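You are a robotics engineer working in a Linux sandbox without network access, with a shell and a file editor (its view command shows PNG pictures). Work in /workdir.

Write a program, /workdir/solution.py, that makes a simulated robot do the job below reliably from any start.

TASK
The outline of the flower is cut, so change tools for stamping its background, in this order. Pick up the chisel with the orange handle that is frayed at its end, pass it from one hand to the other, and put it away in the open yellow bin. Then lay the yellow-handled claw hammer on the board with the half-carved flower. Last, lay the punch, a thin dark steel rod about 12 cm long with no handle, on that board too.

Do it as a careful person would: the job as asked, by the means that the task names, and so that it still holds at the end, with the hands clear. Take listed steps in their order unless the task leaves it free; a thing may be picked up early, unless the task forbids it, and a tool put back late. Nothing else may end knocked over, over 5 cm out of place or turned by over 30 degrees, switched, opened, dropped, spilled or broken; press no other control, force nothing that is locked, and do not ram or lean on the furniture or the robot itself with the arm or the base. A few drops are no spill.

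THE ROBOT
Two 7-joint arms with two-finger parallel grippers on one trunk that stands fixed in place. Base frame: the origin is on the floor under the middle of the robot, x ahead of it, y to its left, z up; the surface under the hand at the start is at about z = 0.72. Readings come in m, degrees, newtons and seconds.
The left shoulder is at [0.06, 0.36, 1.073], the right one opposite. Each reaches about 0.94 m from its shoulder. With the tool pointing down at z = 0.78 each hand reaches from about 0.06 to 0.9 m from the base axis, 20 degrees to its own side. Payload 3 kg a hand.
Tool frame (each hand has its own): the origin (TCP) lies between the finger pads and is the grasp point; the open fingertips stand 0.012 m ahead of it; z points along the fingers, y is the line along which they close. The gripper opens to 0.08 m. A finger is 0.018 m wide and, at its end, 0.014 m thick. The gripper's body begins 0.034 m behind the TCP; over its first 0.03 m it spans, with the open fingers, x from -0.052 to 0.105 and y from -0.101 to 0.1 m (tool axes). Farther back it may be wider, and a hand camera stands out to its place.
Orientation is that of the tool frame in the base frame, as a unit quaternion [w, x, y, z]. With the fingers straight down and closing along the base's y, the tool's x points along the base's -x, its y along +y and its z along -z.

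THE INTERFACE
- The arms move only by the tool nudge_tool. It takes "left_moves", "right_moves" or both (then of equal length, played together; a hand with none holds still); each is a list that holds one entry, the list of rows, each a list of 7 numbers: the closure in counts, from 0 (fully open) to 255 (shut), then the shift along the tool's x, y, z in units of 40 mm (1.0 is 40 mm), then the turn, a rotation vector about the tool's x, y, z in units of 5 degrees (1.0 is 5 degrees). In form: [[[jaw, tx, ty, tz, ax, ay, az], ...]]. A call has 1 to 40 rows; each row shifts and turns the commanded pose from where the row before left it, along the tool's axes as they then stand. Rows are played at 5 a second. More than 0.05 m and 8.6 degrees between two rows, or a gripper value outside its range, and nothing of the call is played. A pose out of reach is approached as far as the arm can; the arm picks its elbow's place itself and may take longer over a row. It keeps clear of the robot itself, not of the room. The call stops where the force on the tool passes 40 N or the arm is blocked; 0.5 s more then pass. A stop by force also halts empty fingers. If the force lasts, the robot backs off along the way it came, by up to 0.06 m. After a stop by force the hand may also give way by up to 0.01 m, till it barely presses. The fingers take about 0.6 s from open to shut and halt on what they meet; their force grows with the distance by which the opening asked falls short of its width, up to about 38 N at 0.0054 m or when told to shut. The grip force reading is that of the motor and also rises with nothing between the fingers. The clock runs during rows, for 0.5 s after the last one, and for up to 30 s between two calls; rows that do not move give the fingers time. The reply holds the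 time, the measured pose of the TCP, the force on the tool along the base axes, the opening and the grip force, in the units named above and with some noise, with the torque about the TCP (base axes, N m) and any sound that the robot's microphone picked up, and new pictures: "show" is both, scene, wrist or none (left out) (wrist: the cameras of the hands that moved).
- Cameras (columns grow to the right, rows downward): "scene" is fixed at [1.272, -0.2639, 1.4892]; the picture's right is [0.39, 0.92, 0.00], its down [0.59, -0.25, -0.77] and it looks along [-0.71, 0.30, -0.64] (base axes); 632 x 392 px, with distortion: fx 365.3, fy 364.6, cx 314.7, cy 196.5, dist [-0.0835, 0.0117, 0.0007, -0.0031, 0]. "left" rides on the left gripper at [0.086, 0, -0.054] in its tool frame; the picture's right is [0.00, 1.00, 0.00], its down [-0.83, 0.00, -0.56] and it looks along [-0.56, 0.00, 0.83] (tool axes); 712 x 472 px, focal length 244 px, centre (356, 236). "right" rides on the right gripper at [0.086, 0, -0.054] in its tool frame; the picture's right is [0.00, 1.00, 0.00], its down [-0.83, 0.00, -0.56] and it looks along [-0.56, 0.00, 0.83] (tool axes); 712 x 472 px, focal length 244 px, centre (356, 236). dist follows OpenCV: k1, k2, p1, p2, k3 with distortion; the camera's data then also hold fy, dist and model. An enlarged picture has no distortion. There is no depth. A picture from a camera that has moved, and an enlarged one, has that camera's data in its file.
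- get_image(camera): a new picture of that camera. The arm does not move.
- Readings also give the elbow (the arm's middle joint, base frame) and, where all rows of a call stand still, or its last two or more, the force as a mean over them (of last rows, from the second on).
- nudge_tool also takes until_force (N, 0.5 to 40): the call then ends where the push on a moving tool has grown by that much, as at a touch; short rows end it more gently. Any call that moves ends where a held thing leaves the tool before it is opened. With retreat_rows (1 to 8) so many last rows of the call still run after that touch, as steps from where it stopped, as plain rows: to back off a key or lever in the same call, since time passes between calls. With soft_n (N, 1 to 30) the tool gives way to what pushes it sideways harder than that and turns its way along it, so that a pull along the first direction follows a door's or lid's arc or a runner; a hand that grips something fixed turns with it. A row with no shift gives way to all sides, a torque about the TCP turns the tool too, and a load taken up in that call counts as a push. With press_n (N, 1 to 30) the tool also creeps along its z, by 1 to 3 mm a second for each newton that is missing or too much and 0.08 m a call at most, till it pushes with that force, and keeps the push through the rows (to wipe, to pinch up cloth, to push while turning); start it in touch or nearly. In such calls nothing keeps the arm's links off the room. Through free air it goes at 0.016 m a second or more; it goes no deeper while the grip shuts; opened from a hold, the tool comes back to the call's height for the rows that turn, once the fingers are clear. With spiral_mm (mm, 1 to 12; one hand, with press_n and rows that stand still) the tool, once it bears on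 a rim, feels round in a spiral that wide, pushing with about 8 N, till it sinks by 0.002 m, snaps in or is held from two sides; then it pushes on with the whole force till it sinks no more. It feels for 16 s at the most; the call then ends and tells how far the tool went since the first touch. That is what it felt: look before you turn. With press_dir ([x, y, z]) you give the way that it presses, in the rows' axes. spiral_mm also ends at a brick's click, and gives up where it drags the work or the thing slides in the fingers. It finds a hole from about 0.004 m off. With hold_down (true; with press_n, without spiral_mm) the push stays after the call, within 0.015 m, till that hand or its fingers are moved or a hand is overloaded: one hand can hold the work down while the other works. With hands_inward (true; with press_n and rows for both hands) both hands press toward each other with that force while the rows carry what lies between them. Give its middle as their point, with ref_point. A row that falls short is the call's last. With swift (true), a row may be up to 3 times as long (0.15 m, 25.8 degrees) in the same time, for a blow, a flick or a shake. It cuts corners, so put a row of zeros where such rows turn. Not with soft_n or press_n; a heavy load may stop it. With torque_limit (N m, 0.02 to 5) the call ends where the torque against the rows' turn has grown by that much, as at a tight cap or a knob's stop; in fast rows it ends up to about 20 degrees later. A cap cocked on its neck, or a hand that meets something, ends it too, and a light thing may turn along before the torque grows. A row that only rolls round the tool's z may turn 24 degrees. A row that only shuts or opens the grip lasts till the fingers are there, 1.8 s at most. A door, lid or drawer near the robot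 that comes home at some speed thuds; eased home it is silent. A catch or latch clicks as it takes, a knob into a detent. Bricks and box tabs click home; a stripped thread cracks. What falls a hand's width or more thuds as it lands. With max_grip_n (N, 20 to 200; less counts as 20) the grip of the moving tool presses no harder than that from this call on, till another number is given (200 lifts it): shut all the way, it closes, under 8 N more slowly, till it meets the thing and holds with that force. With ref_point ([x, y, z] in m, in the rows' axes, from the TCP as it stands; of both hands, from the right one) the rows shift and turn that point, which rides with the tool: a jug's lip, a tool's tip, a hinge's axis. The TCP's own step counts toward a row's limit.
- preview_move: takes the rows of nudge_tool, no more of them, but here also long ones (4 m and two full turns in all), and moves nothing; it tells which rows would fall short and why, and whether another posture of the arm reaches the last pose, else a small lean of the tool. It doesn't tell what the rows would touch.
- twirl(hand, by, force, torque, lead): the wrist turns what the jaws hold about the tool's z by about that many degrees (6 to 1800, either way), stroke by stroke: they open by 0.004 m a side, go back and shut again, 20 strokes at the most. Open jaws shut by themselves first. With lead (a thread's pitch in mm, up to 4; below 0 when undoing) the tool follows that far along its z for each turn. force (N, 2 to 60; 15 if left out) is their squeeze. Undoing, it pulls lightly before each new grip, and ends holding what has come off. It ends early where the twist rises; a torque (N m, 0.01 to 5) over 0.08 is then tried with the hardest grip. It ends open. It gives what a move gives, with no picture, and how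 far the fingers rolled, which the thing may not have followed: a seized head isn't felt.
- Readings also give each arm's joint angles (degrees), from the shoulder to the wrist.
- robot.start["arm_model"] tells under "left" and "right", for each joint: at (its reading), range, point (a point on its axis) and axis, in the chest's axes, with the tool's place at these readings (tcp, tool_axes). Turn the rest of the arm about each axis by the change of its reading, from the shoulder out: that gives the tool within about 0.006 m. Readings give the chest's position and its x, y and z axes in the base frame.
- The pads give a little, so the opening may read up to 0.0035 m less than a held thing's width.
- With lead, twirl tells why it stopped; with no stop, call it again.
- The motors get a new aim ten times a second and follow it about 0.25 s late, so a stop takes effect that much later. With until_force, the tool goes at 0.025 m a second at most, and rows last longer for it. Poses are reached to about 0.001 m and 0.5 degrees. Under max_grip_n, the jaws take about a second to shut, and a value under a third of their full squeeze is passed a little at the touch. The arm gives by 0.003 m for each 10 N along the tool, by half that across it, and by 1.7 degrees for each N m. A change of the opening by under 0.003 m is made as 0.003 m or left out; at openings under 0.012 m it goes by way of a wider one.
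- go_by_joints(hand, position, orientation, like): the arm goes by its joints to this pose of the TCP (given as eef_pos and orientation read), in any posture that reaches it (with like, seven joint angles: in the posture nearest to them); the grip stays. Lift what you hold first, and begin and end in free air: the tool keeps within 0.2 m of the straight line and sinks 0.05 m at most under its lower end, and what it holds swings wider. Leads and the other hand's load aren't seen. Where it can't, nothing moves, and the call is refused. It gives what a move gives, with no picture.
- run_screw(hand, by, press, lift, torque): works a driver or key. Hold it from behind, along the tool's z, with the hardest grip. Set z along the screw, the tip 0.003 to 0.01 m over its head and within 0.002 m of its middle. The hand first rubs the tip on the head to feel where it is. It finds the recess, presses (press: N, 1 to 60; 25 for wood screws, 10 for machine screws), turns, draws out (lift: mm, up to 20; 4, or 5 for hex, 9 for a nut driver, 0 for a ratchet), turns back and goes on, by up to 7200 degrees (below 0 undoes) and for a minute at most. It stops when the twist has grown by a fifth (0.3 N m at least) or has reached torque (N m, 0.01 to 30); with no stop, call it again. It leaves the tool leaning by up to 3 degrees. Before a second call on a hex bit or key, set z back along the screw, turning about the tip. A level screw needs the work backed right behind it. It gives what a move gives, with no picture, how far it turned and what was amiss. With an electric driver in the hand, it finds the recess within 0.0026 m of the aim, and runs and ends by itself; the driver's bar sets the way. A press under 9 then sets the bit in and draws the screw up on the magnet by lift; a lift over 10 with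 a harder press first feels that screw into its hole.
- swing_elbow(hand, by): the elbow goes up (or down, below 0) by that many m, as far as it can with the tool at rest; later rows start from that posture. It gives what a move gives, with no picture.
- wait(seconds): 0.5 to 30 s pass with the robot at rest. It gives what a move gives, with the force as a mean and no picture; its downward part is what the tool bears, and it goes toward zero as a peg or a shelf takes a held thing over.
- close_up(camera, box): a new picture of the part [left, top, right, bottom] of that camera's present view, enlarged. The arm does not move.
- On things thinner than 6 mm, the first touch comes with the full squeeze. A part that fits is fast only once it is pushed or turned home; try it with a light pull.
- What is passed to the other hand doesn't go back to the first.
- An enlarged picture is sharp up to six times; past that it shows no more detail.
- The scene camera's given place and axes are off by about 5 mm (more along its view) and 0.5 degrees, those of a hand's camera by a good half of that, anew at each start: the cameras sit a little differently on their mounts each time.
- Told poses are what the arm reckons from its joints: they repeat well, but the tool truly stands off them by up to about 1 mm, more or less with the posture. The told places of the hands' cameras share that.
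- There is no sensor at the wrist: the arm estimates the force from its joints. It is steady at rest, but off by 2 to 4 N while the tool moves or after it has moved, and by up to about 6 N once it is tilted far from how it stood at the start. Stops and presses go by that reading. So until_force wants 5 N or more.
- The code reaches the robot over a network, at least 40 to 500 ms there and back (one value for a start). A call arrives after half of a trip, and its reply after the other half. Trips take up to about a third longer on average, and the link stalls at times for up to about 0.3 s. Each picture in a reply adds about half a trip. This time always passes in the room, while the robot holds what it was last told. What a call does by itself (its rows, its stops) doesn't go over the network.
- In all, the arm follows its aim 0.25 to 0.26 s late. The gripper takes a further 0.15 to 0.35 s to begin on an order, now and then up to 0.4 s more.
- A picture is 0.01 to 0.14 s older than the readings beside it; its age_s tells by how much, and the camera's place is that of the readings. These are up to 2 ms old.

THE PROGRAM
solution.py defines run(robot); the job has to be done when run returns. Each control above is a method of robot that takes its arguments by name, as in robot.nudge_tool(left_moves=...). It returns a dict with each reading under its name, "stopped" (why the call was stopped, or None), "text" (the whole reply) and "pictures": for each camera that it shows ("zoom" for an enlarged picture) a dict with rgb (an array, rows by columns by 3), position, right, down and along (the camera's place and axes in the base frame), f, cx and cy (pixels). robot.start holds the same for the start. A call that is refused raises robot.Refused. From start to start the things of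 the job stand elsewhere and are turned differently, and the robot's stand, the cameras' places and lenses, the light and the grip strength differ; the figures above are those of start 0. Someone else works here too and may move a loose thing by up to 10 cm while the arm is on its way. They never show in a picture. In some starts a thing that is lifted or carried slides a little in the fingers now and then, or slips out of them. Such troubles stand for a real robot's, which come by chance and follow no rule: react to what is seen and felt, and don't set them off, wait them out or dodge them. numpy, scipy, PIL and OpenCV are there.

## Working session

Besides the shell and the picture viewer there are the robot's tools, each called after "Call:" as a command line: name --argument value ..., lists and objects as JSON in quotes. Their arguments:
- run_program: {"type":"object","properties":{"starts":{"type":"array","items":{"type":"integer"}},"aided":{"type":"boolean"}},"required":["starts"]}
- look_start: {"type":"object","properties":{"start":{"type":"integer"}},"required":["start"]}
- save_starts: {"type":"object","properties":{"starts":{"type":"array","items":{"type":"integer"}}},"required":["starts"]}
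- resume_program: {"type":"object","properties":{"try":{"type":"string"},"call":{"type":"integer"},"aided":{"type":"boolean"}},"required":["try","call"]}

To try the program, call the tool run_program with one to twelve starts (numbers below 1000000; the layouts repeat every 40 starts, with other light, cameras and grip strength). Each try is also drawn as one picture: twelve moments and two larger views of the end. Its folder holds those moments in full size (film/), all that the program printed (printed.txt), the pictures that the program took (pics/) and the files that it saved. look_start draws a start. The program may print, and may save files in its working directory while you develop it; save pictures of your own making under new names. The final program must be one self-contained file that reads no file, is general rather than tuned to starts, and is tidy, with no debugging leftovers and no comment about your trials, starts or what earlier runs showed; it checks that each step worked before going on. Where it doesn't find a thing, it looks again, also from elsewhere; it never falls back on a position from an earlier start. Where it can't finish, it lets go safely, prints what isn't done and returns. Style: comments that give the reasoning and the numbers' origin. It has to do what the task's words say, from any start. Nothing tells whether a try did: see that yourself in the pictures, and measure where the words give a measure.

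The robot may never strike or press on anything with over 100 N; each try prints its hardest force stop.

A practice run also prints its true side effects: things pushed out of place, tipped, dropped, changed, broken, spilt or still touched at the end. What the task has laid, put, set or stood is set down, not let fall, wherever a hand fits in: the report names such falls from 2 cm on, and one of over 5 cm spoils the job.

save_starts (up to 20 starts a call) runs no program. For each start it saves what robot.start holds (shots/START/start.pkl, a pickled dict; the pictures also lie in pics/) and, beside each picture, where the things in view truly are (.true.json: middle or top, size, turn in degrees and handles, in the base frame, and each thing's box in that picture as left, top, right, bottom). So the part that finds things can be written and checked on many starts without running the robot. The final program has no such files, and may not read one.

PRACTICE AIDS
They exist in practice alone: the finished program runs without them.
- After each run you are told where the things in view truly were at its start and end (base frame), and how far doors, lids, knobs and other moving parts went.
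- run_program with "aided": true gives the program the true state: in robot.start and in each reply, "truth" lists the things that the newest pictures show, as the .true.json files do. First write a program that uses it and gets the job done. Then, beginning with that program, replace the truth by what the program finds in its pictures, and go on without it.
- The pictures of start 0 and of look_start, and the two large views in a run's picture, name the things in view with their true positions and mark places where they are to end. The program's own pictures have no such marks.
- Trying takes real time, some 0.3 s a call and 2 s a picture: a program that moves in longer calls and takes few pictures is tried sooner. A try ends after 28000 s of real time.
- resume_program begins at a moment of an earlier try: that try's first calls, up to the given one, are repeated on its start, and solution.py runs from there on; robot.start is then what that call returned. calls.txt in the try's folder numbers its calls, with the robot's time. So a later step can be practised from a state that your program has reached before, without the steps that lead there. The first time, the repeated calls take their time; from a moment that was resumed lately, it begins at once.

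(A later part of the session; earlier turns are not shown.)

Call:
run_program --starts '[80,81,82,83,84,87,90,92,93,71,72,147]' --aided true

```text
start 80: the program ran to its end; ended at 1041 s after 495 calls; force stops 0; side effects: flat chisel with the frayed handle was let fall 4 cm into its place; matting punch was let fall 3 cm into its place; picture: runs/024_start80/film.png
truly, at the start (base frame, m): flat chisel with the frayed handle middle [0.676, -0.275, 0.734], turned 100.0 degrees; offcut bin middle [0.51, 0.32, 0.783], turned 90.0 degrees; claw hammer middle [0.797, 0.091, 0.734], turned 102.0 degrees; half-carved flower board middle [0.449, -0.184, 0.729], turned -88.0 degrees; matting punch middle [0.84, 0.27, 0.725], turned 54.0 degrees; wood chip middle [0.41, 0.455, 0.721], turned -105.0 degrees; folded sanding pad middle [0.688, -0.169, 0.724]
truly, at the end (base frame, m): flat chisel with the frayed handle middle [0.499, 0.303, 0.736], turned -162.0 degrees; offcut bin middle [0.509, 0.322, 0.783], turned 89.0 degrees; claw hammer middle [0.445, -0.187, 0.752], turned -180.0 degrees; half-carved flower board middle [0.449, -0.185, 0.729], turned -88.0 degrees; matting punch middle [0.808, 0.283, 0.725], turned 89.0 degrees; pencil middle [0.555, 0.56, 0.724], turned 93.0 degrees; practice blank middle [0.445, 0.65, 0.729], turned 92.0 degrees; gouge middle [0.746, 0.453, 0.732], turned -179.0 degrees
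truly, parts that move: right bench drawer slides from 0 (shut) to 300 (open) mm: 0 at the start, 0 to 0 on the way, 0 at the end
Once more: the chisel slipped out of the fingers. t=62
Once more: the hammer slipped out of the fingers. t=188
Once more: the hammer slipped out of the fingers. t=217
Once more: the punch slipped out of the fingers. t=306
Once more: the punch is no longer where it was. t=324
Once more: the punch is no longer where it was. t=343
Once more: the punch is nowhere to be seen. t=548
Once more: the punch is no longer where it was. t=568
Once more: the punch is no longer where it was. t=588
Once more: the fingers came down on something by the punch. t=659
Once more: the punch is no longer where it was. t=730
Once more: the punch is nowhere to be seen. t=935
Once more: the punch is no longer where it was. t=966
Once more: the punch is no longer where it was. t=983
Once more: the punch is no longer where it was. t=1034
Not done: laying the punch. t=1041
real 2468 cpu 373 t=1041 t=1041

start 81: the program ran to its end; ended at 278 s after 95 calls; force stops 0; side effects: none; picture: runs/024_start81/film.png
truly, at the start (base frame, m): flat chisel with the frayed handle middle [0.729, -0.375, 0.734], turned 101.0 degrees; offcut bin middle [0.522, 0.202, 0.783], turned -16.0 degrees; claw hammer middle [0.847, -0.009, 0.734], turned 102.0 degrees; half-carved flower board middle [0.524, -0.264, 0.729], turned 84.0 degrees; matting punch middle [0.949, 0.223, 0.725], turned -15.0 degrees; folded sanding pad middle [0.738, -0.269, 0.724]; pink table cover middle [0.642, -0.275, 0.699], its own corners [[1.018, -0.553, 0.595], [1.018, 0.12, 0.72], [0.4, 0.108, 0.595], [0.362, -0.584, 0.56]], 76% lying open; wood chip middle [0.46, 0.355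, 0.721], turned -105.0 degrees; pencil middle [0.605, 0.46, 0.724], turned 93.0 degrees; wrapped sweet middle [0.771, -0.098, 0.726], turned 140.0 degrees; gouge middle [0.796, 0.353, 0.732], turned -179.0 degrees
truly, at the end (base frame, m): flat chisel with the frayed handle middle [0.537, 0.196, 0.736], turned 60.0 degrees; offcut bin middle [0.522, 0.202, 0.783], turned -17.0 degrees; claw hammer middle [0.53, -0.271, 0.752], turned -7.0 degrees; half-carved flower board middle [0.524, -0.265, 0.729], turned 84.0 degrees; matting punch middle [0.577, -0.251, 0.743], turned -107.0 degrees; practice blank middle [0.495, 0.55, 0.729], turned 92.0 degrees; pencil middle [0.605, 0.46, 0.724], turned 93.0 degrees; wooden mallet middle [0.8, 0.655, 0.75], turned -178.0 degrees
truly, parts that move: right bench drawer slides from 0 (shut) to 300 (open) mm: 0 at the start, 0 to 0 on the way, 0 at the end
The job is done. t=278
real 990 cpu 68 t=278 t=278

start 82: the program ran to its end; ended at 2924 s after 849 calls; force stops 0; side effects: none; picture: runs/024_start82/film.png
truly, at the start (base frame, m): flat chisel with the frayed handle middle [0.678, -0.325, 0.734], turned 101.0 degrees; offcut bin middle [0.463, 0.267, 0.783], turned -81.0 degrees; claw hammer middle [0.797, 0.041, 0.734], turned 102.0 degrees; half-carved flower board middle [0.458, -0.326, 0.729], turned -96.0 degrees; matting punch middle [0.788, 0.265, 0.725], turned 19.0 degrees; folded sanding pad middle [0.688, -0.219, 0.724]; wood chip middle [0.52, 0.395, 0.721], turned -161.0 degrees
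truly, at the end (base frame, m): flat chisel with the frayed handle middle [0.415, 0.201, 0.822], turned -89.0 degrees; offcut bin middle [0.464, 0.265, 0.783], turned -80.0 degrees; claw hammer middle [0.797, 0.041, 0.734], turned 102.0 degrees; half-carved flower board middle [0.458, -0.326, 0.729], turned -96.0 degrees; matting punch middle [0.788, 0.265, 0.725], turned 19.0 degrees; practice blank middle [0.445, 0.6, 0.729], turned 92.0 degrees; pencil middle [0.555, 0.51, 0.724], turned 93.0 degrees; wood chip middle [0.595, 0.64, 0.721], turned 95.0 degrees; wooden mallet middle [0.75, 0.705, 0.75], turned -178.0 degrees
truly, parts that move: right bench drawer slides from 0 (shut) to 300 (open) mm: 0 at the start, 0 to 0 on the way, 0 at the end
Once more: the chisel slipped out of the fingers. t=68
Once more: the chisel slipped out of the fingers. t=144
Once more: the chisel is nowhere to be seen. t=422
Once more: the chisel is nowhere to be seen. t=694
Once more: the chisel is nowhere to be seen. t=969
Once more: the chisel is nowhere to be seen. t=1251
Once more: the chisel is nowhere to be seen. t=1547
Once more: the chisel is nowhere to be seen. t=1829
Once more: the chisel is nowhere to be seen. t=2107
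Once more: the chisel is nowhere to be seen. t=2392
Once more: the chisel is nowhere to be seen. t=2642
Once more: the chisel is nowhere to be seen. t=2909
Not done: putting the chisel into the bin, laying the hammer, laying the punch. t=2924
real 6468 cpu 1653 t=2924 t=2924

start 83: the program ran to its end; ended at 266 s after 111 calls; force stops 0; side effects: none; picture: runs/024_start83/film.png
truly, at the start (base frame, m): flat chisel with the frayed handle middle [0.728, -0.325, 0.734], turned 101.0 degrees; offcut bin middle [0.516, 0.235, 0.783], turned -34.0 degrees; claw hammer middle [0.847, 0.041, 0.734], turned 102.0 degrees; half-carved flower board middle [0.543, -0.134, 0.729], turned 91.0 degrees; matting punch middle [0.866, 0.311, 0.725], turned 29.0 degrees; wood chip middle [0.57, 0.395, 0.721], turned -161.0 degrees; wood chip middle [0.46, 0.405, 0.721], turned -105.0 degrees; pink table cover middle [0.642, -0.225, 0.699], its own corners [[1.018, -0.503, 0.595], [1.018, 0.17, 0.72], [0.397, 0.158, 0.595], [0.363, -0.537, 0.561]], 76% lying open
truly, at the end (base frame, m): flat chisel with the frayed handle middle [0.508, 0.252, 0.736], turned 36.0 degrees; offcut bin middle [0.516, 0.234, 0.783], turned -35.0 degrees; claw hammer middle [0.544, -0.133, 0.752], turned 0.0 degrees; half-carved flower board middle [0.543, -0.134, 0.729], turned 91.0 degrees; matting punch middle [0.6, -0.14, 0.743], turned 90.0 degrees; practice blank middle [0.495, 0.6, 0.729], turned 92.0 degrees; pencil middle [0.605, 0.51, 0.724], turned 93.0 degrees
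truly, parts that move: right bench drawer slides from 0 (shut) to 300 (open) mm: 0 at the start, 0 to 0 on the way, 0 at the end
Once more: the fingers missed the punch. t=214
The job is done. t=266
real 957 cpu 79 t=266 t=266

start 84: the program crashed; ended at 185 s after 76 calls; force stops 0; side effects: none; picture: runs/024_start84/film.png
truly, at the start (base frame, m): flat chisel with the frayed handle middle [0.626, -0.325, 0.734], turned 100.0 degrees; offcut bin middle [0.419, 0.269, 0.783], turned 80.0 degrees; claw hammer middle [0.747, 0.041, 0.734], turned 102.0 degrees; half-carved flower board middle [0.457, -0.122, 0.729], turned -88.0 degrees; matting punch middle [0.897, 0.222, 0.725], turned -129.0 degrees; folded sanding pad middle [0.638, -0.219, 0.724]; pink table cover middle [0.542, -0.225, 0.699], its own corners [[0.918, -0.503, 0.595], [0.918, 0.17, 0.72], [0.298, 0.158, 0.595], [0.263, -0.537, 0.561]], 76% lying open; wrapped sweet middle [0.671, -0.048, 0.726], turned 140.0 degrees
truly, at the end (base frame, m): flat chisel with the frayed handle middle [0.421, 0.289, 0.736], turned 0.0 degrees; offcut bin middle [0.419, 0.27, 0.783], turned 80.0 degrees; claw hammer middle [0.461, -0.097, 0.752], turned 0.0 degrees; half-carved flower board middle [0.457, -0.122, 0.729], turned -88.0 degrees; matting punch middle [0.897, 0.222, 0.725], turned -129.0 degrees; gouge middle [0.696, 0.403, 0.732], turned -179.0 degrees; narrow chisel middle [0.731, 0.451, 0.732], turned -174.0 degrees; diamond honing plate middle [0.72, 0.575, 0.728], turned -180.0 degrees; wrapped sweet middle [0.671, -0.048, 0.726], turned 140.0 degrees; wood chip middle [0.47, 0.395, 0.721], turned -161.0 degrees; wood chip middle [0.86, 0.635, 0.721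], turned 102.0 degrees; pencil middle [0.505, 0.51, 0.724], turned 93.0 degrees
real 738 cpu 57 t=185 t=185
Traceback (most recent call last):
  File "solution.py", line 1807, in run
    try: _run(robot)
         ~~~~^^^^^^^
  File "solution.py", line 1740, in run
    left_over = job.work()
  File "solution.py", line 1720, in work
    if not self.persist(self.lay, PUNCH):
           ~~~~~~~~~~~~^^^^^^^^^^^^^^^^^
  File "solution.py", line 1702, in persist
    step(*args)
    ~~~~^^^^^^^
  File "solution.py", line 1670, in lay
    hand = self.pick(self.hands, tool, self.locate(tool),
  File "solution.py", line 1480, in pick
    grip = self.hover(self.choices(hands, tool, found, style, onward), HOVER)
                      ~~~~~~~~~~~~^^^^^^^^^^^^^^^^^^^^^^^^^^^^^^^^^^^
  File "solution.py", line 1448, in choices
    later[grip.hold] = onward(grip)
                       ~~~~~~^^^^^^
  File "solution.py", line 1672, in <lambda>
    lambda grip: places(grip.hand, grip.hold)[1].min(initial=np.inf))
                 ~~~~~~^^^^^^^^^^^^^^^^^^^^^^
  File "solution.py", line 1664, in places
    return self.plan.board_places(hand, tool, hold, self.laid.get(HAMMER))
           ~~~~~~~~~~~~~~~~~~~~~~^^^^^^^^^^^^^^^^^^^^^^^^^^^^^^^^^^^^^^^^^
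  File "solution.py", line 1176, in board_places
    return poses, cost + self.rate(hand, poses, (tool, hold))
                         ~~~~~~~~~^^^^^^^^^^^^^^^^^^^^^^^^^^^
  File "solution.py", line 1001, in rate
    q, reached = hand.arm.postures(poses)
                 ~~~~~~~~~~~~~~~~~^^^^^^^
  File "solution.py", line 221, in postures
    q, reached = self.solve(poses, q, 25)
                 ~~~~~~~~~~^^^^^^^^^^^^^^
  File "solution.py", line 201, in solve
    if step == steps or size.max() < 1e-4:
                        ~~~~~~~~^^
ValueError: zero-size array to reduction operation maximum which has no identity

start 87: the program ran to its end; ended at 515 s after 188 calls; force stops 0; side effects: none; picture: runs/024_start87/film.png
truly, at the start (base frame, m): flat chisel with the frayed handle middle [0.677, -0.375, 0.734], turned 100.0 degrees; offcut bin middle [0.567, 0.228, 0.783], turned -82.0 degrees; claw hammer middle [0.797, -0.009, 0.734], turned 102.0 degrees; half-carved flower board middle [0.543, -0.211, 0.729], turned 90.0 degrees; matting punch middle [0.895, 0.233, 0.725], turned 94.0 degrees
truly, at the end (base frame, m): flat chisel with the frayed handle middle [0.567, 0.242, 0.736], turned 24.0 degrees; offcut bin middle [0.567, 0.228, 0.783], turned -82.0 degrees; claw hammer middle [0.547, -0.214, 0.752], turned -1.0 degrees; half-carved flower board middle [0.543, -0.211, 0.729], turned 90.0 degrees; matting punch middle [0.994, 0.221, 0.725], turned 166.0 degrees; practice blank middle [0.445, 0.55, 0.729], turned 92.0 degrees; pencil middle [0.555, 0.46, 0.724], turned 93.0 degrees; wooden mallet middle [0.75, 0.655, 0.75], turned -178.0 degrees; pink table cover middle [0.592, -0.275, 0.699], its own corners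 [[0.968, -0.553, 0.595], [0.968, 0.12, 0.72], [0.347, 0.108, 0.595], [0.313, -0.585, 0.56]], 76% lying open
Once more: the fingers missed the punch. t=224
Once more: no hand can get at the punch. t=245
Once more: no hand can get at the punch. t=279
Once more: no hand can get at the punch. t=299
Once more: no hand can get at the punch. t=333
Once more: no hand can get at the punch. t=353
Once more: no hand can get at the punch. t=393
Once more: no hand can get at the punch. t=414
Once more: no hand can get at the punch. t=446
Once more: no hand can get at the punch. t=461
Once more: no hand can get at the punch. t=486
Once more: no hand can get at the punch. t=501
Not done: laying the punch. t=515
real 1363 cpu 224 t=515 t=515

start 90: the program ran to its end; ended at 321 s after 114 calls; force stops 1, the hardest at 44 N; side effects: none; picture: runs/024_start90/film.png
truly, at the start (base frame, m): flat chisel with the frayed handle middle [0.777, -0.325, 0.734], turned 100.0 degrees; offcut bin middle [0.58, 0.268, 0.783], turned -111.0 degrees; claw hammer middle [0.897, 0.041, 0.734], turned 102.0 degrees; half-carved flower board middle [0.582, -0.206, 0.729], turned 105.0 degrees; matting punch middle [0.943, 0.268, 0.725], turned 149.0 degrees; wood chip middle [0.62, 0.395, 0.721], turned -161.0 degrees; gouge middle [0.846, 0.404, 0.732], turned -179.0 degrees; pink table cover middle [0.692, -0.225, 0.699], its own corners [[1.068, -0.503, 0.595], [1.068, 0.17, 0.72], [0.447, 0.158, 0.595], [0.414, -0.537, 0.561]], 76% lying open; pencil middle [0.655, 0.51, 0.724], turned 93.0 degrees; folded sanding pad middle [0.788, -0.219, 0.724]
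truly, at the end (base frame, m): flat chisel with the frayed handle middle [0.588, 0.254, 0.736], turned 3.0 degrees; offcut bin middle [0.58, 0.268, 0.783], turned -111.0 degrees; claw hammer middle [0.58, -0.226, 0.752], turned -166.0 degrees; half-carved flower board middle [0.583, -0.206, 0.729], turned 105.0 degrees; matting punch middle [0.521, -0.14, 0.743], turned -86.0 degrees; practice blank middle [0.545, 0.6, 0.729], turned 92.0 degrees; pencil middle [0.655, 0.51, 0.724], turned 93.0 degrees; wood chip middle [0.695, 0.64, 0.721], turned 95.0 degrees
truly, parts that move: left bench drawer slides from 0 (shut) to 300 (open) mm: 0 at the start, 0 to 0 on the way, 0 at the end
Once more: the hammer slipped out of the fingers. t=181
The job is done. t=321
real 1051 cpu 79 t=321 t=321

start 92: the program ran to its end; ended at 292 s after 116 calls; force stops 0; side effects: none; picture: runs/024_start92/film.png
truly, at the start (base frame, m): flat chisel with the frayed handle middle [0.677, -0.325, 0.734], turned 100.0 degrees; offcut bin middle [0.613, 0.271, 0.783], turned 98.0 degrees; claw hammer middle [0.797, 0.041, 0.734], turned 102.0 degrees; half-carved flower board middle [0.472, -0.227, 0.729], turned -91.0 degrees; matting punch middle [0.835, 0.302, 0.725], turned -45.0 degrees; pink table cover middle [0.592, -0.225, 0.699], its own corners [[0.968, -0.503, 0.595], [0.968, 0.17, 0.72], [0.348, 0.158, 0.595], [0.312, -0.531, 0.56]], 76% lying open; folded sanding pad middle [0.688, -0.219, 0.724]; wood chip middle [0.52, 0.395, 0.721], turned -161.0 degrees; wood chip middle [0.41, 0.405, 0.721], turned -105.0 degrees
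truly, at the end (base frame, m): flat chisel with the frayed handle middle [0.593, 0.27, 0.736], turned 158.0 degrees; offcut bin middle [0.611, 0.275, 0.783], turned 99.0 degrees; claw hammer middle [0.467, -0.224, 0.752], turned 178.0 degrees; half-carved flower board middle [0.465, -0.232, 0.729], turned -87.0 degrees; matting punch middle [0.41, -0.196, 0.743], turned -88.0 degrees; practice blank middle [0.445, 0.6, 0.729], turned 92.0 degrees; pencil middle [0.555, 0.51, 0.724], turned 93.0 degrees; wooden mallet middle [0.75, 0.705, 0.75], turned -178.0 degrees
Once more: the chisel slipped out of the fingers. t=72
Once more: the fingers missed the chisel. t=102
Once more: the chisel slipped out of the fingers. t=157
The job is done. t=292
real 926 cpu 89 t=292 t=292

start 93: the program ran to its end; ended at 965 s after 452 calls; force stops 0; side effects: none; picture: runs/024_start93/film.png
truly, at the start (base frame, m): flat chisel with the frayed handle middle [0.726, -0.325, 0.734], turned 100.0 degrees; offcut bin middle [0.649, 0.267, 0.783], turned -90.0 degrees; claw hammer middle [0.847, 0.041, 0.734], turned 102.0 degrees; half-carved flower board middle [0.551, -0.29, 0.729], turned -81.0 degrees; matting punch middle [0.836, 0.33, 0.725], turned 24.0 degrees; folded sanding pad middle [0.738, -0.219, 0.724]; wood chip middle [0.57, 0.395, 0.721], turned -161.0 degrees; pink table cover middle [0.642, -0.225, 0.699], its own corners [[1.018, -0.503, 0.595], [1.018, 0.17, 0.72], [0.397, 0.158, 0.595], [0.363, -0.537, 0.561]], 76% lying open; wood chip middle [0.46, 0.405, 0.721], turned -105.0 degrees; wrapped sweet middle [0.771, -0.048, 0.726], turned 140.0 degrees; pencil middle [0.605, 0.51, 0.724], turned 93.0 degrees
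truly, at the end (base frame, m): flat chisel with the frayed handle middle [0.651, 0.283, 0.736], turned 14.0 degrees; offcut bin middle [0.649, 0.267, 0.783], turned -90.0 degrees; claw hammer middle [0.554, -0.287, 0.752], turned 8.0 degrees; half-carved flower board middle [0.551, -0.29, 0.729], turned -81.0 degrees; matting punch middle [0.836, 0.33, 0.725], turned 24.0 degrees; practice blank middle [0.495, 0.6, 0.729], turned 92.0 degrees; wood chip middle [0.46, 0.405, 0.721], turned -105.0 degrees; pencil middle [0.605, 0.51, 0.724], turned 93.0 degrees; wood chip middle [0.57, 0.395, 0.721], turned -161.0 degrees
truly, parts that move: right bench drawer slides from 0 (shut) to 300 (open) mm: 0 at the start, 0 to 0 on the way, 0 at the end
Once more: the punch is no longer where it was. t=271
Once more: the punch is no longer where it was. t=297
Once more: the punch is nowhere to be seen. t=465
Once more: the punch is no longer where it was. t=486
Once more: the punch is no longer where it was. t=504
Once more: the punch is no longer where it was. t=522
Once more: the punch is nowhere to be seen. t=703
Once more: the punch is no longer where it was. t=724
Once more: the punch is no longer where it was. t=740
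Once more: the punch is nowhere to be seen. t=924
Once more: the punch is no longer where it was. t=942
Once more: the punch is no longer where it was. t=959
Not done: laying the punch. t=965
real 2178 cpu 341 t=965 t=965

start 71: the program ran to its end; ended at 252 s after 95 calls; force stops 0; side effects: none; picture: runs/024_start71/film.png
truly, at the start (base frame, m): flat chisel with the frayed handle middle [0.676, -0.325, 0.734], turned 100.0 degrees; offcut bin middle [0.569, 0.269, 0.783], turned 87.0 degrees; claw hammer middle [0.797, 0.041, 0.734], turned 102.0 degrees; half-carved flower board middle [0.478, -0.194, 0.729], turned -93.0 degrees; matting punch middle [0.877, 0.322, 0.725], turned 48.0 degrees; wood chip middle [0.52, 0.395, 0.721], turned -161.0 degrees; gouge middle [0.746, 0.403, 0.732], turned -179.0 degrees; pink table cover middle [0.591, -0.225, 0.699], its own corners [[0.968, -0.503, 0.595], [0.968, 0.17, 0.72], [0.347, 0.158, 0.595], [0.313, -0.537, 0.561]], 76% lying open; pencil middle [0.555, 0.51, 0.724], turned 93.0 degrees
truly, at the end (base frame, m): flat chisel with the frayed handle middle [0.564, 0.256, 0.736], turned -170.0 degrees; offcut bin middle [0.568, 0.27, 0.783], turned 86.0 degrees; claw hammer middle [0.475, -0.19, 0.752], turned 177.0 degrees; half-carved flower board middle [0.478, -0.195, 0.729], turned -93.0 degrees; matting punch middle [0.421, -0.185, 0.743], turned 86.0 degrees; practice blank middle [0.445, 0.6, 0.729], turned 92.0 degrees; pencil middle [0.555, 0.51, 0.724], turned 93.0 degrees; wooden mallet middle [0.75, 0.705, 0.75], turned -178.0 degrees
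truly, parts that move: right bench drawer slides from 0 (shut) to 300 (open) mm: 0 at the start, 0 to 0 on the way, 0 at the end
The job is done. t=252
real 814 cpu 69 t=252 t=252

start 72: the program ran to its end; ended at 280 s after 105 calls; force stops 0; side effects: none; picture: runs/024_start72/film.png
truly, at the start (base frame, m): flat chisel with the frayed handle middle [0.728, -0.325, 0.734], turned 101.0 degrees; offcut bin middle [0.517, 0.24, 0.783], turned 42.0 degrees; claw hammer middle [0.847, 0.041, 0.734], turned 102.0 degrees; half-carved flower board middle [0.526, -0.165, 0.729], turned -91.0 degrees; matting punch middle [0.761, 0.325, 0.725], turned 25.0 degrees; wood chip middle [0.57, 0.395, 0.721], turned -161.0 degrees; wood chip middle [0.46, 0.405, 0.721], turned -105.0 degrees
truly, at the end (base frame, m): flat chisel with the frayed handle middle [0.535, 0.253, 0.736], turned -36.0 degrees; offcut bin middle [0.517, 0.239, 0.783], turned 42.0 degrees; claw hammer middle [0.531, -0.161, 0.752], turned -2.0 degrees; half-carved flower board middle [0.525, -0.166, 0.729], turned -91.0 degrees; matting punch middle [0.59, -0.171, 0.743], turned 87.0 degrees; practice blank middle [0.495, 0.6, 0.729], turned 92.0 degrees; pencil middle [0.605, 0.51, 0.724], turned 93.0 degrees
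Once more: the punch is no longer where it was. t=223
The job is done. t=280
real 975 cpu 78 t=280 t=280

start 147: the program ran to its end; ended at 335 s after 127 calls; force stops 0; side effects: none; picture: runs/024_start147/film.png
truly, at the start (base frame, m): flat chisel with the frayed handle middle [0.776, -0.325, 0.734], turned 100.0 degrees; offcut bin middle [0.657, 0.243, 0.783], turned -97.0 degrees; claw hammer middle [0.897, 0.041, 0.734], turned 102.0 degrees; half-carved flower board middle [0.596, -0.256, 0.729], turned -91.0 degrees; matting punch middle [0.931, 0.271, 0.725], turned -101.0 degrees; wood chip middle [0.62, 0.395, 0.721], turned -161.0 degrees; wood chip middle [0.51, 0.405, 0.721], turned -105.0 degrees
truly, at the end (base frame, m): flat chisel with the frayed handle middle [0.614, 0.271, 0.77], turned 152.0 degrees; offcut bin middle [0.657, 0.239, 0.783], turned -95.0 degrees; claw hammer middle [0.591, -0.259, 0.752], turned 178.0 degrees; half-carved flower board middle [0.597, -0.257, 0.729], turned -91.0 degrees; matting punch middle [0.532, -0.188, 0.743], turned -91.0 degrees; practice blank middle [0.545, 0.6, 0.729], turned 92.0 degrees; pencil middle [0.655, 0.51, 0.724], turned 93.0 degrees
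Once more: the chisel slipped out of the fingers. t=90
Once more: the punch lay where no hand could take it. t=208
Once more: the punch lay where no hand could take it. t=252
Once more: the punch slipped out of the fingers. t=277
The job is done. t=335
real 990 cpu 111 t=335 t=335
```

```bash
cd /workdir; grep -n "punch" runs/024_start93/detail.txt | cut -c1-230 | head -24; echo; grep -n -A30 "hover left" runs/024_start87/detail.txt | cut -c1-230 | tail -45 | head -40
```

```text
36:  tool_fits punch [ 0.566 -0.153  0.766] dip -17 s0.42 f0.35 | [ 1.016 -0.246  0.725] dip 0 s0.40 f0.00 err [-443.3 -331.3  -49.9] true z 0.725 t=190 pic 20
37:  tool_fits punch [ 0.336 -0.062  0.728] dip 5 s0.29 f0.20 | [0.392 0.047 0.725] dip 0 s0.26 fnan err [-616.6 -155.1  -48.6] true z 0.725 t=197 pic 22
38:  tool_fits punch [ 1.018 -0.011  0.725] dip 0 s0.28 fnan | [ 0.568 -0.4    0.743] dip 0 s0.26 fnan err [  27.9 -385.7   59.6] true z 0.725 t=204 pic 24
39:  tool_fits punch [1.019 0.055 0.725] dip 0 s0.32 fnan | [ 0.531 -0.407  0.743] dip 0 s0.26 f0.06 err [  55.3 -325.8   67.2] true z 0.725 t=212 pic 26
40:  tool_fits punch [ 0.564 -0.385  0.743] dip 0 s0.31 f0.00 | [ 0.867 -0.507  0.725] dip 0 s0.28 fnan err [-539.  -542.2   77. ] true z 0.725 t=220 pic 28
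41:  tool_fits punch [ 1.019 -0.435  0.72 ] dip -2 s0.42 f0.36 | [ 0.946 -0.504  0.725] dip 0 s0.39 f0.00 err [-143.8 -773.5   65. ] true z 0.725 t=228 pic 30
42:  tool_fits punch [0.672 0.187 0.717] dip 1 s0.41 f0.34 | [ 1.02  -0.001  0.725] dip 0 s0.32 fnan err [-208.5  -64.2  -34.3] true z 0.725 t=236 pic 32
43:  tool_fits punch [0.685 0.181 0.725] dip 0 s0.49 f0.00 | [0.839 0.333 0.725] dip 0 s0.44 f0.56 err [-199.   -74.7  -33. ] true z 0.725 t=251 pic 34
44:  tool_fits punch [0.836 0.328 0.725] dip 0 s0.62 f0.51 | [0.716 0.402 0.725] dip 0 s0.39 f0.00 err [-1.  -1.7  2.9] true z 0.725 t=258 pic 36
46:  confirm punch OK s0.49 shown 1.00 d [-3.7  2. ] 0.3 err [ 2.8 -3.6  3.2] t=270 pic 37
47:  confirm punch NO s0.42 shown 1.00 d [-37.9   0.2] 2.7 err [40.7 -1.6  6. ] t=271 pic 38
48:Once more: the punch is no longer where it was.
49:  tool_fits punch [0.822 0.321 0.725] dip 0 s0.52 f0.28 | [0.837 0.328 0.725] dip 0 s0.51 f0.21 err [-16.9  -2.6   4.4] true z 0.725 t=278 pic 40
50:  tool_fits punch [0.834 0.332 0.725] dip 0 s0.68 f0.63 | [0.859 0.342 0.725] dip 0 s0.44 f0.10 err [-1.   2.5 -0.6] true z 0.725 t=285 pic 42
52:  confirm punch OK s0.43 shown 1.00 d [ 2.3 -4.8] 1.2 err [ 1.3 -2.3  0.7] t=296 pic 43
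53:  confirm punch NO s0.38 shown 0.80 d [61.4 -0.9] 0.8 err [62.7 -2.5  1.5] t=297 pic 44
54:Once more: the punch is no longer where it was.
55:  tool_fits punch [0.837 0.327 0.725] dip 0 s0.62 f0.36 | [0.817 0.317 0.725] dip 0 s0.51 f0.13 err [-0.4 -3.2  2.6] true z 0.725 t=304 pic 46
56:  tool_fits punch [0.835 0.331 0.725] dip 0 s0.67 f0.55 | [0.752 0.171 0.725] dip 0 s0.34 f0.00 err [-0.4  0.9  1.1] true z 0.725 t=312 pic 48
57:  tool_fits punch [0.855 0.334 0.725] dip 0 s0.52 fnan | [0.748 0.4   0.725] dip 0 s0.44 fnan err [18.8 -4.4 -0.9] true z 0.725 t=320 pic 50
58:  tool_fits punch [0.838 0.327 0.725] dip 0 s0.69 f0.71 | [0.758 0.444 0.725] dip 0 s0.44 f0.00 err [ 0.1 -3.5  1.5] true z 0.725 t=326 pic 52
59:  tool_fits punch [0.885 0.439 0.725] dip 0 s0.38 f0.40 | [0.834 0.323 0.725] dip 0 s0.37 fnan err [ 89.2  79.1 -21.3] true z 0.725 t=333 pic 54
60:  tool_fits punch [0.748 0.172 0.725] dip 0 s0.44 f0.25 | [0.649 0.183 0.725] dip 0 s0.39 f0.29 err [-144.4 -108.4  -26.3] true z 0.725 t=341 pic 56
61:  tool_fits punch [0.654 0.182 0.725] dip 0 s0.51 f0.00 | [0.842 0.336 0.725] dip 0 s0.49 fnan err [-226.9  -61.   -33.8] true z 0.725 t=348 pic 58

24:  hover left [ 0.721 -0.03   0.737] yaw 11 pitch 0 cost 0.9 st -0.08 depth 0.0030 open 0.051 t=159 pic 14
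25-  confirm hammer OK s0.66 shown 1.00 d [ 2.5 -3.9] 0.9 err [ 3.4 -4.7  0. ] t=159 pic 15
26-  confirm hammer OK s0.61 shown 0.90 d [-1.9 -0.1] 0.1 err [ 1.5 -4.8  0.1] t=160 pic 16
27-  feel left False dz 0.0002 z 0.7372 F [-1.8 -1.5  0.4] {'creep': 0.005} t=165 pic 16
28-  shut left 0.0277 t=166 pic 16
29-   inhand left hammer off [0.004 0.005 0.001] tilt 1 exp 1 w 0.0277 t=173
30-  find_box board [ 0.533 -0.213  1.505] err [-2.2 10.5 -3.8] t=173 pic 17
31-  feel left True dz 0.0355 z 0.7555 F [-0.7 -0.2 -5.3] {'force': 12, 'creep': 0.049} t=181 pic 17
32-   MOVED claw hammer [0.547, -0.214, 0.843] -1.0 -> [0.547, -0.214, 0.752] -1.0 1
33-  find_box board [ 0.543 -0.215  1.558] err [-4.1  0.4 -0.7] t=192 pic 18
34-  confirm hammer OK s0.70 shown 1.00 d [-0.6  0.6] -0.1 err [ 3.2 -0.7 -0.6] t=192 pic 18
35-  look_at_board hammer margin 0.016 t=192 pic 18
36-  tool_fits punch [0.893 0.237 0.725] dip 0 s0.66 f0.51 | [0.894 0.236 0.725] dip 0 s0.62 f0.53 err [ 4.1  1.3 -0.4] true z 0.725 t=202 pic 20
37:  hover left [0.888 0.282 0.736] yaw -44 pitch -20 cost 4.9 st 0.042 depth 0.0117 open 0.060 t=215 pic 20
38-  confirm punch OK s0.44 shown 1.00 d [ 2.7 -0.6] -1.5 err [ 6.7  0.7 -1.8] t=215 pic 21
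39-  confirm punch OK s0.51 shown 0.73 d [-14.7   4. ] -5.4 err [-7.9  5.2 -7.3] t=217 pic 22
40-  feel left False dz 0.0006 z 0.7366 F [ 0.8 -0.3  2.3] {'creep': 0.005} t=221 pic 22
41-  shut left 0.0 t=223 pic 22
42-Once more: the fingers missed the punch.
43-   MOVED matting punch [0.895, 0.233, 0.725] 94.0 -> [0.994, 0.221, 0.725] 166.0 0
44-  tool_fits punch [0.993 0.222 0.725] dip 0 s0.69 f0.70 | [0.865 0.506 0.725] dip 0 s0.42 f-0.03 err [ 1.1 -0.8  0.1] true z 0.725 t=238 pic 24
45-  tool_fits punch [0.997 0.222 0.725] dip 0 s0.69 f0.65 | [0.866 0.504 0.725] dip 0 s0.44 f0.01 err [-2.3 -2.   1.1] true z 0.725 t=245 pic 26
46-  hover None t=245 pic 26
47-  hover None t=245 pic 26
48-Once more: no hand can get at the punch.
49-  tool_fits punch [0.995 0.224 0.725] dip 0 s0.54 fnan | [0.66  0.36  0.725] dip 0 s0.41 f0.00 err [ 0.1 -2.9  2.1] true z 0.725 t=260 pic 28
50-  tool_fits punch [0.994 0.223 0.725] dip 0 s0.66 fnan | [0.656 0.353 0.725] dip 0 s0.41 f0.00 err [ 0.5 -1.4 -0.4] true z 0.725 t=267 pic 30
51-  tool_fits punch [0.994 0.216 0.725] dip 0 s0.47 f0.46 | [0.877 0.175 0.725] dip 0 s0.33 f0.27 err [-1.4  5.2  0.6] true z 0.725 t=279 pic 32
52-  hover None t=279 pic 32
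53-  hover None t=279 pic 32
54-Once more: no hand can get at the punch.
55-  tool_fits punch [0.996 0.222 0.725] dip 0 s0.69 f0.65 | [0.866 0.505 0.725] dip 0 s0.45 f-0.13 err [-1.9 -1.7 -0.1] true z 0.725 t=299 pic 34
56-  hover None t=299 pic 34
57-  hover None t=299 pic 34
58-Once more: no hand can get at the punch.
59-  tool_fits punch [0.996 0.223 0.725] dip 0 s0.52 fnan | [0.7   0.4   0.725] dip 0 s0.40 f0.00 err [-1.3 -2.4  2.2] true z 0.725 t=313 pic 36
60-  tool_fits punch [0.994 0.223 0.725] dip 0 s0.65 fnan | [0.657 0.352 0.725] dip 0 s0.41 f0.00 err [ 0.4 -1.7  0.1] true z 0.725 t=320 pic 38
61-  tool_fits punch [0.994 0.218 0.725] dip 0 s0.47 f0.40 | [0.878 0.177 0.725] dip 0 s0.35 f0.28 err [-1.3  3.   1.2] true z 0.725 t=333 pic 40
62-  hover None t=333 pic 40
63-  hover None t=333 pic 40
```

```bash
cd /workdir; cut -c1-230 runs/024_start80/detail.txt | sed -n 1,130p
```

```text
  find_box bin [0.511 0.321 0.006] err [0.6 1.3 0.4] t=9 pic 3
  find_box board [ 0.45  -0.185  1.571] err [ 1.2  1.3 -2. ] t=9 pic 3
  tool_fits chisel [ 0.676 -0.28   0.734] dip 3 s0.80 f0.92 | [ 0.699 -0.374  0.734] dip 3 s0.33 f0.52 err [-4.9  0.6 -0. ] true z 0.734 t=36 pic 5
  hover right [ 0.683 -0.318  0.739] yaw 100 pitch 15 cost 1.9 st -0.04 depth 0.0030 open 0.051 t=52 pic 5
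  confirm chisel OK s0.72 shown 1.00 d [ 8.  -6.1] 0.4 err [ 3.1 -5.5  0.4] t=52 pic 6
  confirm chisel OK s0.78 shown 0.88 d [-0.6  0.1] 0.4 err [ 2.6 -5.4  0.8] t=54 pic 7
  feel right False dz 0.0008 z 0.7397 F [1.1 0.  0.5] {'creep': 0.005} t=59 pic 7
  shut right 0.0291 t=60 pic 7
Once more: the chisel slipped out of the fingers.
   MOVED flat chisel with the frayed handle [0.676, -0.275, 0.734] 100.0 -> [0.678, -0.28, 0.734] 99.0 20
  tool_fits chisel [ 0.684 -0.282  0.734] dip 3 s0.82 f0.88 | [ 0.706 -0.271  0.818] dip -76 s0.30 f0.22 err [-2.4 -5.6 -0.4] true z 0.734 t=68 pic 9
  hover right [ 0.69  -0.32   0.739] yaw 99 pitch 15 cost 1.8 st -0.04 depth 0.0030 open 0.051 t=78 pic 9
  confirm chisel OK s0.73 shown 1.00 d [4.7 0.4] -0.5 err [ 2.3 -5.2 -1. ] t=78 pic 10
  confirm chisel OK s0.75 shown 0.88 d [-1.   0.5] -0.4 err [ 1.4 -4.7 -1.4] t=80 pic 11
  feel right False dz 0.0002 z 0.7391 F [3.3 0.3 3. ] {'creep': 0.005} t=85 pic 11
  shut right 0.0291 t=87 pic 11
   inhand right chisel off [ 0.002  0.001 -0.   ] tilt 18 exp 3 w 0.0291 t=88
  station_by_butt -0.040 -> -0.034 t=88 pic 12
   inhand right chisel off [-0.003  0.002 -0.002] tilt 91 exp 90 w 0.0291 t=103
  station_by_butt -0.034 -> -0.037 t=103 pic 13
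  feel left False dz -0.0003 z 1.0041 F [ 0.5 -0.2  1.4] {} t=107 pic 13
  shut left 0.0062 t=109 pic 13
   inhand left chisel off [-0.001 -0.     0.   ] tilt 91 exp 90 w 0.0034 t=118
  find_box bin [0.505 0.318 0.016] err [-5.  -1.7  0.9] t=118 pic 14
  feel left True dz 0.0212 z 0.9107 F [ 1.2 -0.7  0.4] {'creep': 0.04} t=130 pic 14
  feel left False dz -0.0005 z 0.8805 F [1.  0.1 0.3] {'force': 14} t=137 pic 14
  feel left False dz -0.0001 z 0.8137 F [ 1.2 -2.6  0.2] {'force': 12, 'creep': 0.006} t=143 pic 14
   MOVED flat chisel with the frayed handle [0.568, 0.345, 0.975] -106.0 -> [0.501, 0.301, 0.736] -161.0 161
  tool_fits chisel [0.502 0.298 0.738] dip 3 s0.68 f0.71 | [0.585 0.326 0.738] dip 3 s0.27 f0.72 err [ 0.   2.7 -0.5] true z 0.736 t=152 pic 16
  find_box bin [0.511 0.32  0.01 ] err [ 1.1 -1.4  0.6] t=152 pic 16
  tool_fits hammer [0.8   0.084 0.734] dip 0 s0.70 f0.88 | [0.742 0.073 0.734] dip 0 s0.39 f0.87 err [ 1.9 -2.2 -0.8] true z 0.734 t=166 pic 18
  hover left [0.722 0.069 0.737] yaw -169 pitch 0 cost 0.9 st -0.08 depth 0.0030 open 0.051 t=178 pic 18
  confirm hammer OK s0.64 shown 0.66 d [-3.6  0.7] 0.6 err [-1.7 -1.4 -0.1] t=178 pic 19
  confirm hammer OK s0.77 shown 0.49 d [ 0.5 -0.6] -0.6 err [-1.1 -2.  -0.7] t=180 pic 20
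  feel left False dz -0.0007 z 0.7363 F [ 0.6 -0.5  1.4] {'creep': 0.005} t=185 pic 20
  shut left 0.0276 t=187 pic 20
Once more: the hammer slipped out of the fingers.
  tool_fits hammer [0.8   0.083 0.734] dip 0 s0.71 f0.87 | [0.799 0.083 0.734] dip 0 s0.71 f0.87 err [ 2.2 -1.6 -0.1] true z 0.734 t=194 pic 22
  hover left [0.722 0.068 0.737] yaw -169 pitch 0 cost 0.9 st -0.08 depth 0.0030 open 0.051 t=208 pic 22
  confirm hammer OK s0.65 shown 0.63 d [-2.3 -0.3] -0.0 err [-0.2 -1.9 -0.1] t=208 pic 23
  confirm hammer OK s0.76 shown 0.49 d [-1.1  0. ] 0.3 err [-1.2 -1.8  0.2] t=210 pic 24
  feel left False dz 0.0002 z 0.7372 F [ 1.3 -0.9  0.7] {'creep': 0.005} t=214 pic 24
  shut left 0.0276 t=216 pic 24
Once more: the hammer slipped out of the fingers.
  tool_fits hammer [0.799 0.081 0.734] dip 0 s0.70 f0.89 | [0.743 0.07  0.734] dip 0 s0.38 f0.88 err [-0.3 -1.1  0.3] true z 0.734 t=223 pic 26
  hover left [0.72  0.067 0.737] yaw -170 pitch 0 cost 0.9 st -0.08 depth 0.0030 open 0.051 t=236 pic 26
  confirm hammer OK s0.65 shown 0.63 d [1.  0.3] 0.8 err [ 0.7 -0.9  1.1] t=236 pic 27
  confirm hammer OK s0.78 shown 0.49 d [-2.  -0.1] 0.1 err [-1.3 -1.   1.2] t=238 pic 28
  feel left False dz 0.0004 z 0.7374 F [ 1.2 -0.5  0.2] {'creep': 0.005} t=242 pic 28
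  shut left 0.0279 t=244 pic 28
   inhand left hammer off [-0.008 -0.005 -0.029] tilt 26 exp 0 w 0.0279 t=251
  find_box board None  t=251 pic 29
  feel left True dz 0.0372 z 0.7572 F [-0.5  0.8 -1.5] {'force': 12, 'creep': 0.049} t=259 pic 29
   MOVED claw hammer [0.445, -0.193, 0.873] -179.0 -> [0.445, -0.187, 0.752] -180.0 1
  find_box board [ 0.454 -0.18   1.59 ] err [-5.   5.5 -0.9] t=272 pic 30
  confirm hammer OK s0.69 shown 1.00 d [ 0.1 -5.3] 0.2 err [ 1.4 -5.9  0.4] t=272 pic 30
  look_at_board hammer margin 0.016 t=272 pic 30
  tool_fits punch [0.844 0.27  0.725] dip 0 s0.76 f0.74 | [0.843 0.269 0.725] dip 0 s0.73 f0.67 err [ 2.  -3.2 -0.2] true z 0.725 t=285 pic 32
  hover left [0.843 0.268 0.735] yaw -126 pitch 10 cost 0.8 st 0.0 depth 0.0104 open 0.034 t=296 pic 32
  confirm punch OK s0.75 shown 1.00 d [-2.6  0.7] -0.2 err [-0.6 -2.5 -0.4] t=296 pic 33
  confirm punch OK s0.71 shown 1.00 d [-0.4  1.3] -0.4 err [-0.9 -1.2 -0.9] t=298 pic 34
  feel left False dz -0.0002 z 0.7350 F [ 0.5 -0.2  1. ] {'creep': 0.005} t=303 pic 34
  shut left 0.0099 t=305 pic 34
Once more: the punch slipped out of the fingers.
   MOVED matting punch [0.84, 0.27, 0.725] 54.0 -> [0.808, 0.283, 0.725] 89.0 0
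  tool_fits punch [0.81  0.281 0.725] dip 0 s0.76 f0.73 | [0.665 0.449 0.725] dip 0 s0.41 f0.00 err [-1.6 -2.3  0.2] true z 0.725 t=312 pic 36
  hover left [0.81  0.283 0.735] yaw -91 pitch -10 cost 0.8 st 0.0 depth 0.0104 open 0.034 t=322 pic 36
  confirm punch OK s0.49 shown 1.00 d [ 0.  -1.4] 1.0 err [-1.6 -3.7  1.2] t=322 pic 37
  confirm punch NO s0.34 shown 1.00 d [-1.3 -4. ] 6.3 err [-2.8 -7.7  7.6] t=324 pic 38
Once more: the punch is no longer where it was.
  tool_fits punch [0.811 0.283 0.725] dip 0 s0.72 f0.68 | [0.811 0.283 0.725] dip 0 s0.72 f0.68 err [-0.1 -2.9 -0.4] true z 0.725 t=331 pic 40
  hover left [0.811 0.285 0.735] yaw -91 pitch -10 cost 0.7 st 0.0 depth 0.0104 open 0.034 t=342 pic 40
  confirm punch OK s0.50 shown 1.00 d [-1.1 -0.4] 2.5 err [-1.2 -3.2  2.1] t=342 pic 41
  confirm punch NO s0.38 shown 1.00 d [ 2.9 -3.4] 4.0 err [ 1.9 -6.6  6.1] t=343 pic 42
Once more: the punch is no longer where it was.
  tool_fits punch [0.811 0.283 0.725] dip 0 s0.72 f0.71 | [0.709 0.224 0.725] dip 0 s0.44 f0.35 err [-0.2 -2.7 -0.4] true z 0.725 t=351 pic 44
  tool_fits punch [0.811 0.281 0.725] dip 0 s0.65 f0.58 | [0.6   0.234 0.725] dip 0 s0.44 f0.00 err [-1.6 -3.1 -1.5] true z 0.725 t=358 pic 46
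  tool_fits punch [0.811 0.28  0.725] dip 0 s0.69 f0.59 | [0.964 0.084 0.725] dip 0 s0.36 f0.00 err [-2.8 -3.4 -2.3] true z 0.725 t=365 pic 48
  tool_fits punch [0.811 0.283 0.725] dip 0 s0.57 f0.34 | [0.706 0.449 0.725] dip 0 s0.45 fnan err [ 0.  -3.3  0.5] true z 0.725 t=373 pic 50
  tool_fits punch [0.811 0.284 0.725] dip 0 s0.42 fnan | [0.669 0.451 0.725] dip 0 s0.38 f0.00 err [ 1.4 -3.2 -0.3] true z 0.725 t=380 pic 52
  tool_fits punch [0.81  0.28  0.725] dip 0 s0.73 f0.70 | [0.81  0.28  0.725] dip 0 s0.71 f0.65 err [-3.  -2.2  0.1] true z 0.725 t=388 pic 54
  tool_fits punch [0.81  0.283 0.725] dip 0 s0.70 f0.52 | [0.809 0.281 0.725] dip 0 s0.64 f0.49 err [-0.4 -2.  -0.8] true z 0.725 t=397 pic 56
  tool_fits punch [0.81  0.277 0.725] dip 0 s0.54 fnan | [0.81  0.282 0.725] dip 0 s0.52 fnan err [-6.3 -1.7 -1.6] true z 0.725 t=404 pic 58
  tool_fits punch [0.81  0.586 0.725] dip 0 s0.45 f0.00 | [0.811 0.586 0.725] dip 0 s0.44 f0.30 err [303.2   3.5 -89.8] true z 0.725 t=413 pic 60
  tool_fits punch [0.813 0.659 0.725] dip 0 s0.44 f0.36 | [0.811 0.587 0.725] dip 0 s0.44 f0.24 err [376.    1.8 -89.4] true z 0.725 t=420 pic 62
  tool_fits punch [0.81  0.659 0.725] dip 0 s0.59 f0.00 | [0.812 0.658 0.725] dip 0 s0.58 f0.34 err [376.3   4.1 -89.1] true z 0.725 t=426 pic 64
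  tool_fits punch [0.813 0.658 0.725] dip 0 s0.51 f0.00 | [0.811 0.657 0.725] dip 0 s0.50 f0.44 err [374.7   1.3  89.7] true z 0.725 t=433 pic 66
  tool_fits punch [0.811 0.282 0.725] dip 0 s0.57 f0.45 | [0.81  0.588 0.725] dip 0 s0.54 f0.00 err [-0.5 -2.8 -1.6] true z 0.725 t=440 pic 68
  tool_fits punch [0.812 0.275 0.725] dip 0 s0.51 fnan | [ 0.805 -0.492  0.725] dip 0 s0.32 fnan err [-7.7 -4.2 -0.9] true z 0.725 t=450 pic 70
  tool_fits punch [ 0.45  -0.322  0.743] dip 0 s0.34 f0.21 | [0.809 0.279 0.725] dip 0 s0.30 fnan err [-611.1  347.2   72.2] true z 0.725 t=457 pic 72
  tool_fits punch [0.809 0.284 0.725] dip 0 s0.63 f0.62 | [0.809 0.285 0.725] dip 0 s0.60 f0.58 err [ 1.2 -1.5 -1.3] true z 0.725 t=469 pic 74
  tool_fits punch [0.588 0.235 0.723] dip -2 s0.43 f0.33 | [0.701 0.222 0.725] dip 0 s0.37 f0.00 err [-52.2 218.7  81.2] true z 0.725 t=477 pic 76
  tool_fits punch [0.694 0.454 0.73 ] dip 21 s0.60 f0.00 | [0.81  0.285 0.725] dip 0 s0.53 f0.46 err [169.  116.8  81.2] true z 0.725 t=485 pic 78
  tool_fits punch [0.811 0.588 0.725] dip 0 s0.52 f0.27 | [0.754 0.588 0.725] dip 0 s0.49 f0.00 err [305.1   1.8 -88.6] true z 0.725 t=493 pic 80
  tool_fits punch [ 0.467 -0.088  0.741] dip 11 s0.39 f0.25 | [ 0.536 -0.321  0.743] dip 0 s0.29 fnan err [-377.   334.5    2.2] true z 0.725 t=502 pic 82
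  tool_fits punch [ 0.865 -0.589  0.725] dip 0 s0.28 fnan | [0.972 0.069 0.725] dip 0 s0.27 fnan err [-871.3  -71.7  -57.5] true z 0.725 t=510 pic 84
  tool_fits punch [ 0.435 -0.339  0.743] dip 0 s0.35 f0.00 | [ 0.988 -0.078  0.725] dip 0 s0.26 fnan err [-628.2  361.7  -75.8] true z 0.725 t=518 pic 86
  tool_fits punch [ 0.466 -0.079  0.754] dip -11 s0.41 f0.00 | [ 0.491 -0.327  0.743] dip 0 s0.25 f0.00 err [-368.   336.1    0.7] true z 0.725 t=525 pic 88
  tool_fits punch [ 0.973 -0.117  0.725] dip 0 s0.27 fnan | [ 0.551 -0.427  0.725] dip 0 s0.23 fnan err [-396.6 -172.2    0.4] true z 0.725 t=533 pic 90
  tool_fits punch [ 0.499 -0.273  0.743] dip 0 s0.33 fnan | [ 0.968 -0.218  0.725] dip 0 s0.26 fnan err [-561.6  298.9  -10. ] true z 0.725 t=540 pic 92
  tool_fits punch [ 0.463 -0.078  0.754] dip -8 s0.48 f0.00 | [0.364 0.018 0.743] dip 0 s0.28 f0.15 err [-367.3  338.3    3.4] true z 0.725 t=548 pic 94
Once more: the punch is nowhere to be seen.
  tool_fits punch [0.81  0.283 0.725] dip 0 s0.71 f0.65 | [0.811 0.283 0.725] dip 0 s0.69 f0.63 err [-0.4 -2.5  0.3] true z 0.725 t=556 pic 96
  hover left [0.81  0.284 0.735] yaw -91 pitch -10 cost 0.7 st 0.0 depth 0.0104 open 0.034 t=566 pic 96
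  confirm punch OK s0.48 shown 1.00 d [ 0.  -0.9] 1.2 err [-0.4 -3.3  1.5] t=566 pic 97
  confirm punch NO s0.38 shown 1.00 d [ 2.4 -4.4] 6.2 err [ 2.1 -7.7  7.8] t=568 pic 98
Once more: the punch is no longer where it was.
  tool_fits punch [0.811 0.284 0.725] dip 0 s0.72 f0.68 | [0.811 0.283 0.725] dip 0 s0.69 f0.68 err [ 0.8 -2.7 -0.1] true z 0.725 t=575 pic 100
  hover left [0.811 0.286 0.735] yaw -91 pitch -10 cost 0.7 st 0.0 depth 0.0104 open 0.034 t=586 pic 100
  confirm punch OK s0.49 shown 1.00 d [-1.3 -1. ] 1.1 err [-0.5 -3.7  1. ] t=586 pic 101
  confirm punch NO s0.33 shown 1.00 d [12.9 -2.6] 6.9 err [12.5 -6.1  7.9] t=588 pic 102
Once more: the punch is no longer where it was.
  tool_fits punch [0.811 0.283 0.725] dip 0 s0.72 f0.70 | [0.811 0.282 0.725] dip 0 s0.70 f0.67 err [ 0.4 -2.9 -0.4] true z 0.725 t=594 pic 104
  tool_fits punch [0.811 0.283 0.725] dip 0 s0.53 fnan | [0.811 0.282 0.725] dip 0 s0.51 fnan err [ 0.1 -3.2 -0. ] true z 0.725 t=602 pic 106
  tool_fits punch [0.812 0.283 0.725] dip 0 s0.54 f0.29 | [0.669 0.449 0.729] dip 9 s0.46 f0.00 err [ 0.5 -3.6  1.1] true z 0.725 t=610 pic 108
  tool_fits punch [0.81  0.28  0.725] dip 0 s0.73 f0.68 | [0.81  0.28  0.725] dip 0 s0.73 f0.67 err [-3.1 -2.   0.2] true z 0.725 t=618 pic 110
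  tool_fits punch [0.81  0.282 0.725] dip 0 s0.71 f0.56 | [0.809 0.281 0.725] dip 0 s0.65 f0.50 err [-0.7 -1.8 -0.8] true z 0.725 t=625 pic 112
  tool_fits punch [0.809 0.278 0.725] dip 0 s0.54 fnan | [0.657 0.226 0.725] dip 0 s0.31 f0.22 err [-5.1 -1.2 -0.6] true z 0.725 t=633 pic 114
  tool_fits punch [0.81  0.586 0.725] dip 0 s0.50 f0.38 | [0.812 0.587 0.725] dip 0 s0.49 f0.31 err [303.2   2.9 -89.5] true z 0.725 t=642 pic 116
  hover left [0.809 0.586 0.735] yaw -0 pitch -10 cost 0.9 st 0.0 depth 0.0104 open 0.034 t=655 pic 116
  confirm punch OK s0.57 shown 1.00 d [-0.3 -3.1] 1.5 err [306.4   2.7 -88. ] t=655 pic 117
  confirm punch OK s0.45 shown 1.00 d [ 0.6 -0. ] -0.1 err [306.4   3.3 -88.1] t=656 pic 118
  feel left True dz 0.0134 z 0.7486 F [-0.3 -2.2  0.6] {'creep': 0.005} t=659 pic 118
Once more: the fingers came down on something by the punch.
  tool_fits punch [0.673 0.453 0.725] dip 0 s0.50 f0.00 | [0.711 0.494 0.725] dip 0 s0.48 f0.00 err [167.7 137.6  87.7] true z 0.725 t=666 pic 120
  tool_fits punch [0.668 0.454 0.725] dip 0 s0.40 f0.00 | [0.808 0.287 0.725] dip 0 s0.39 fnan err [168.6 143.  -85.7] true z 0.725 t=674 pic 122
  tool_fits punch [0.811 0.284 0.721] dip 4 s0.53 f0.29 | [0.707 0.494 0.725] dip 0 s0.48 f0.00 err [ 0.6 -2.5 -2.6] true z 0.725 t=682 pic 124
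  tool_fits punch [0.81  0.288 0.725] dip 0 s0.60 f0.45 | [0.668 0.453 0.725] dip 0 s0.44 f0.00 err [ 4.8 -1.8 -1.5] true z 0.725 t=689 pic 126
  tool_fits punch [0.669 0.455 0.725] dip 0 s0.43 f0.00 | [0.669 0.455 0.725] dip 0 s0.40 f0.00 err [169.1 142.2 -88.4] true z 0.725 t=697 pic 128
  tool_fits punch [0.811 0.285 0.725] dip 0 s0.67 f0.56 | [0.706 0.496 0.725] dip 0 s0.45 f0.00 err [ 1.8 -2.7 -0.3] true z 0.725 t=704 pic 130
```

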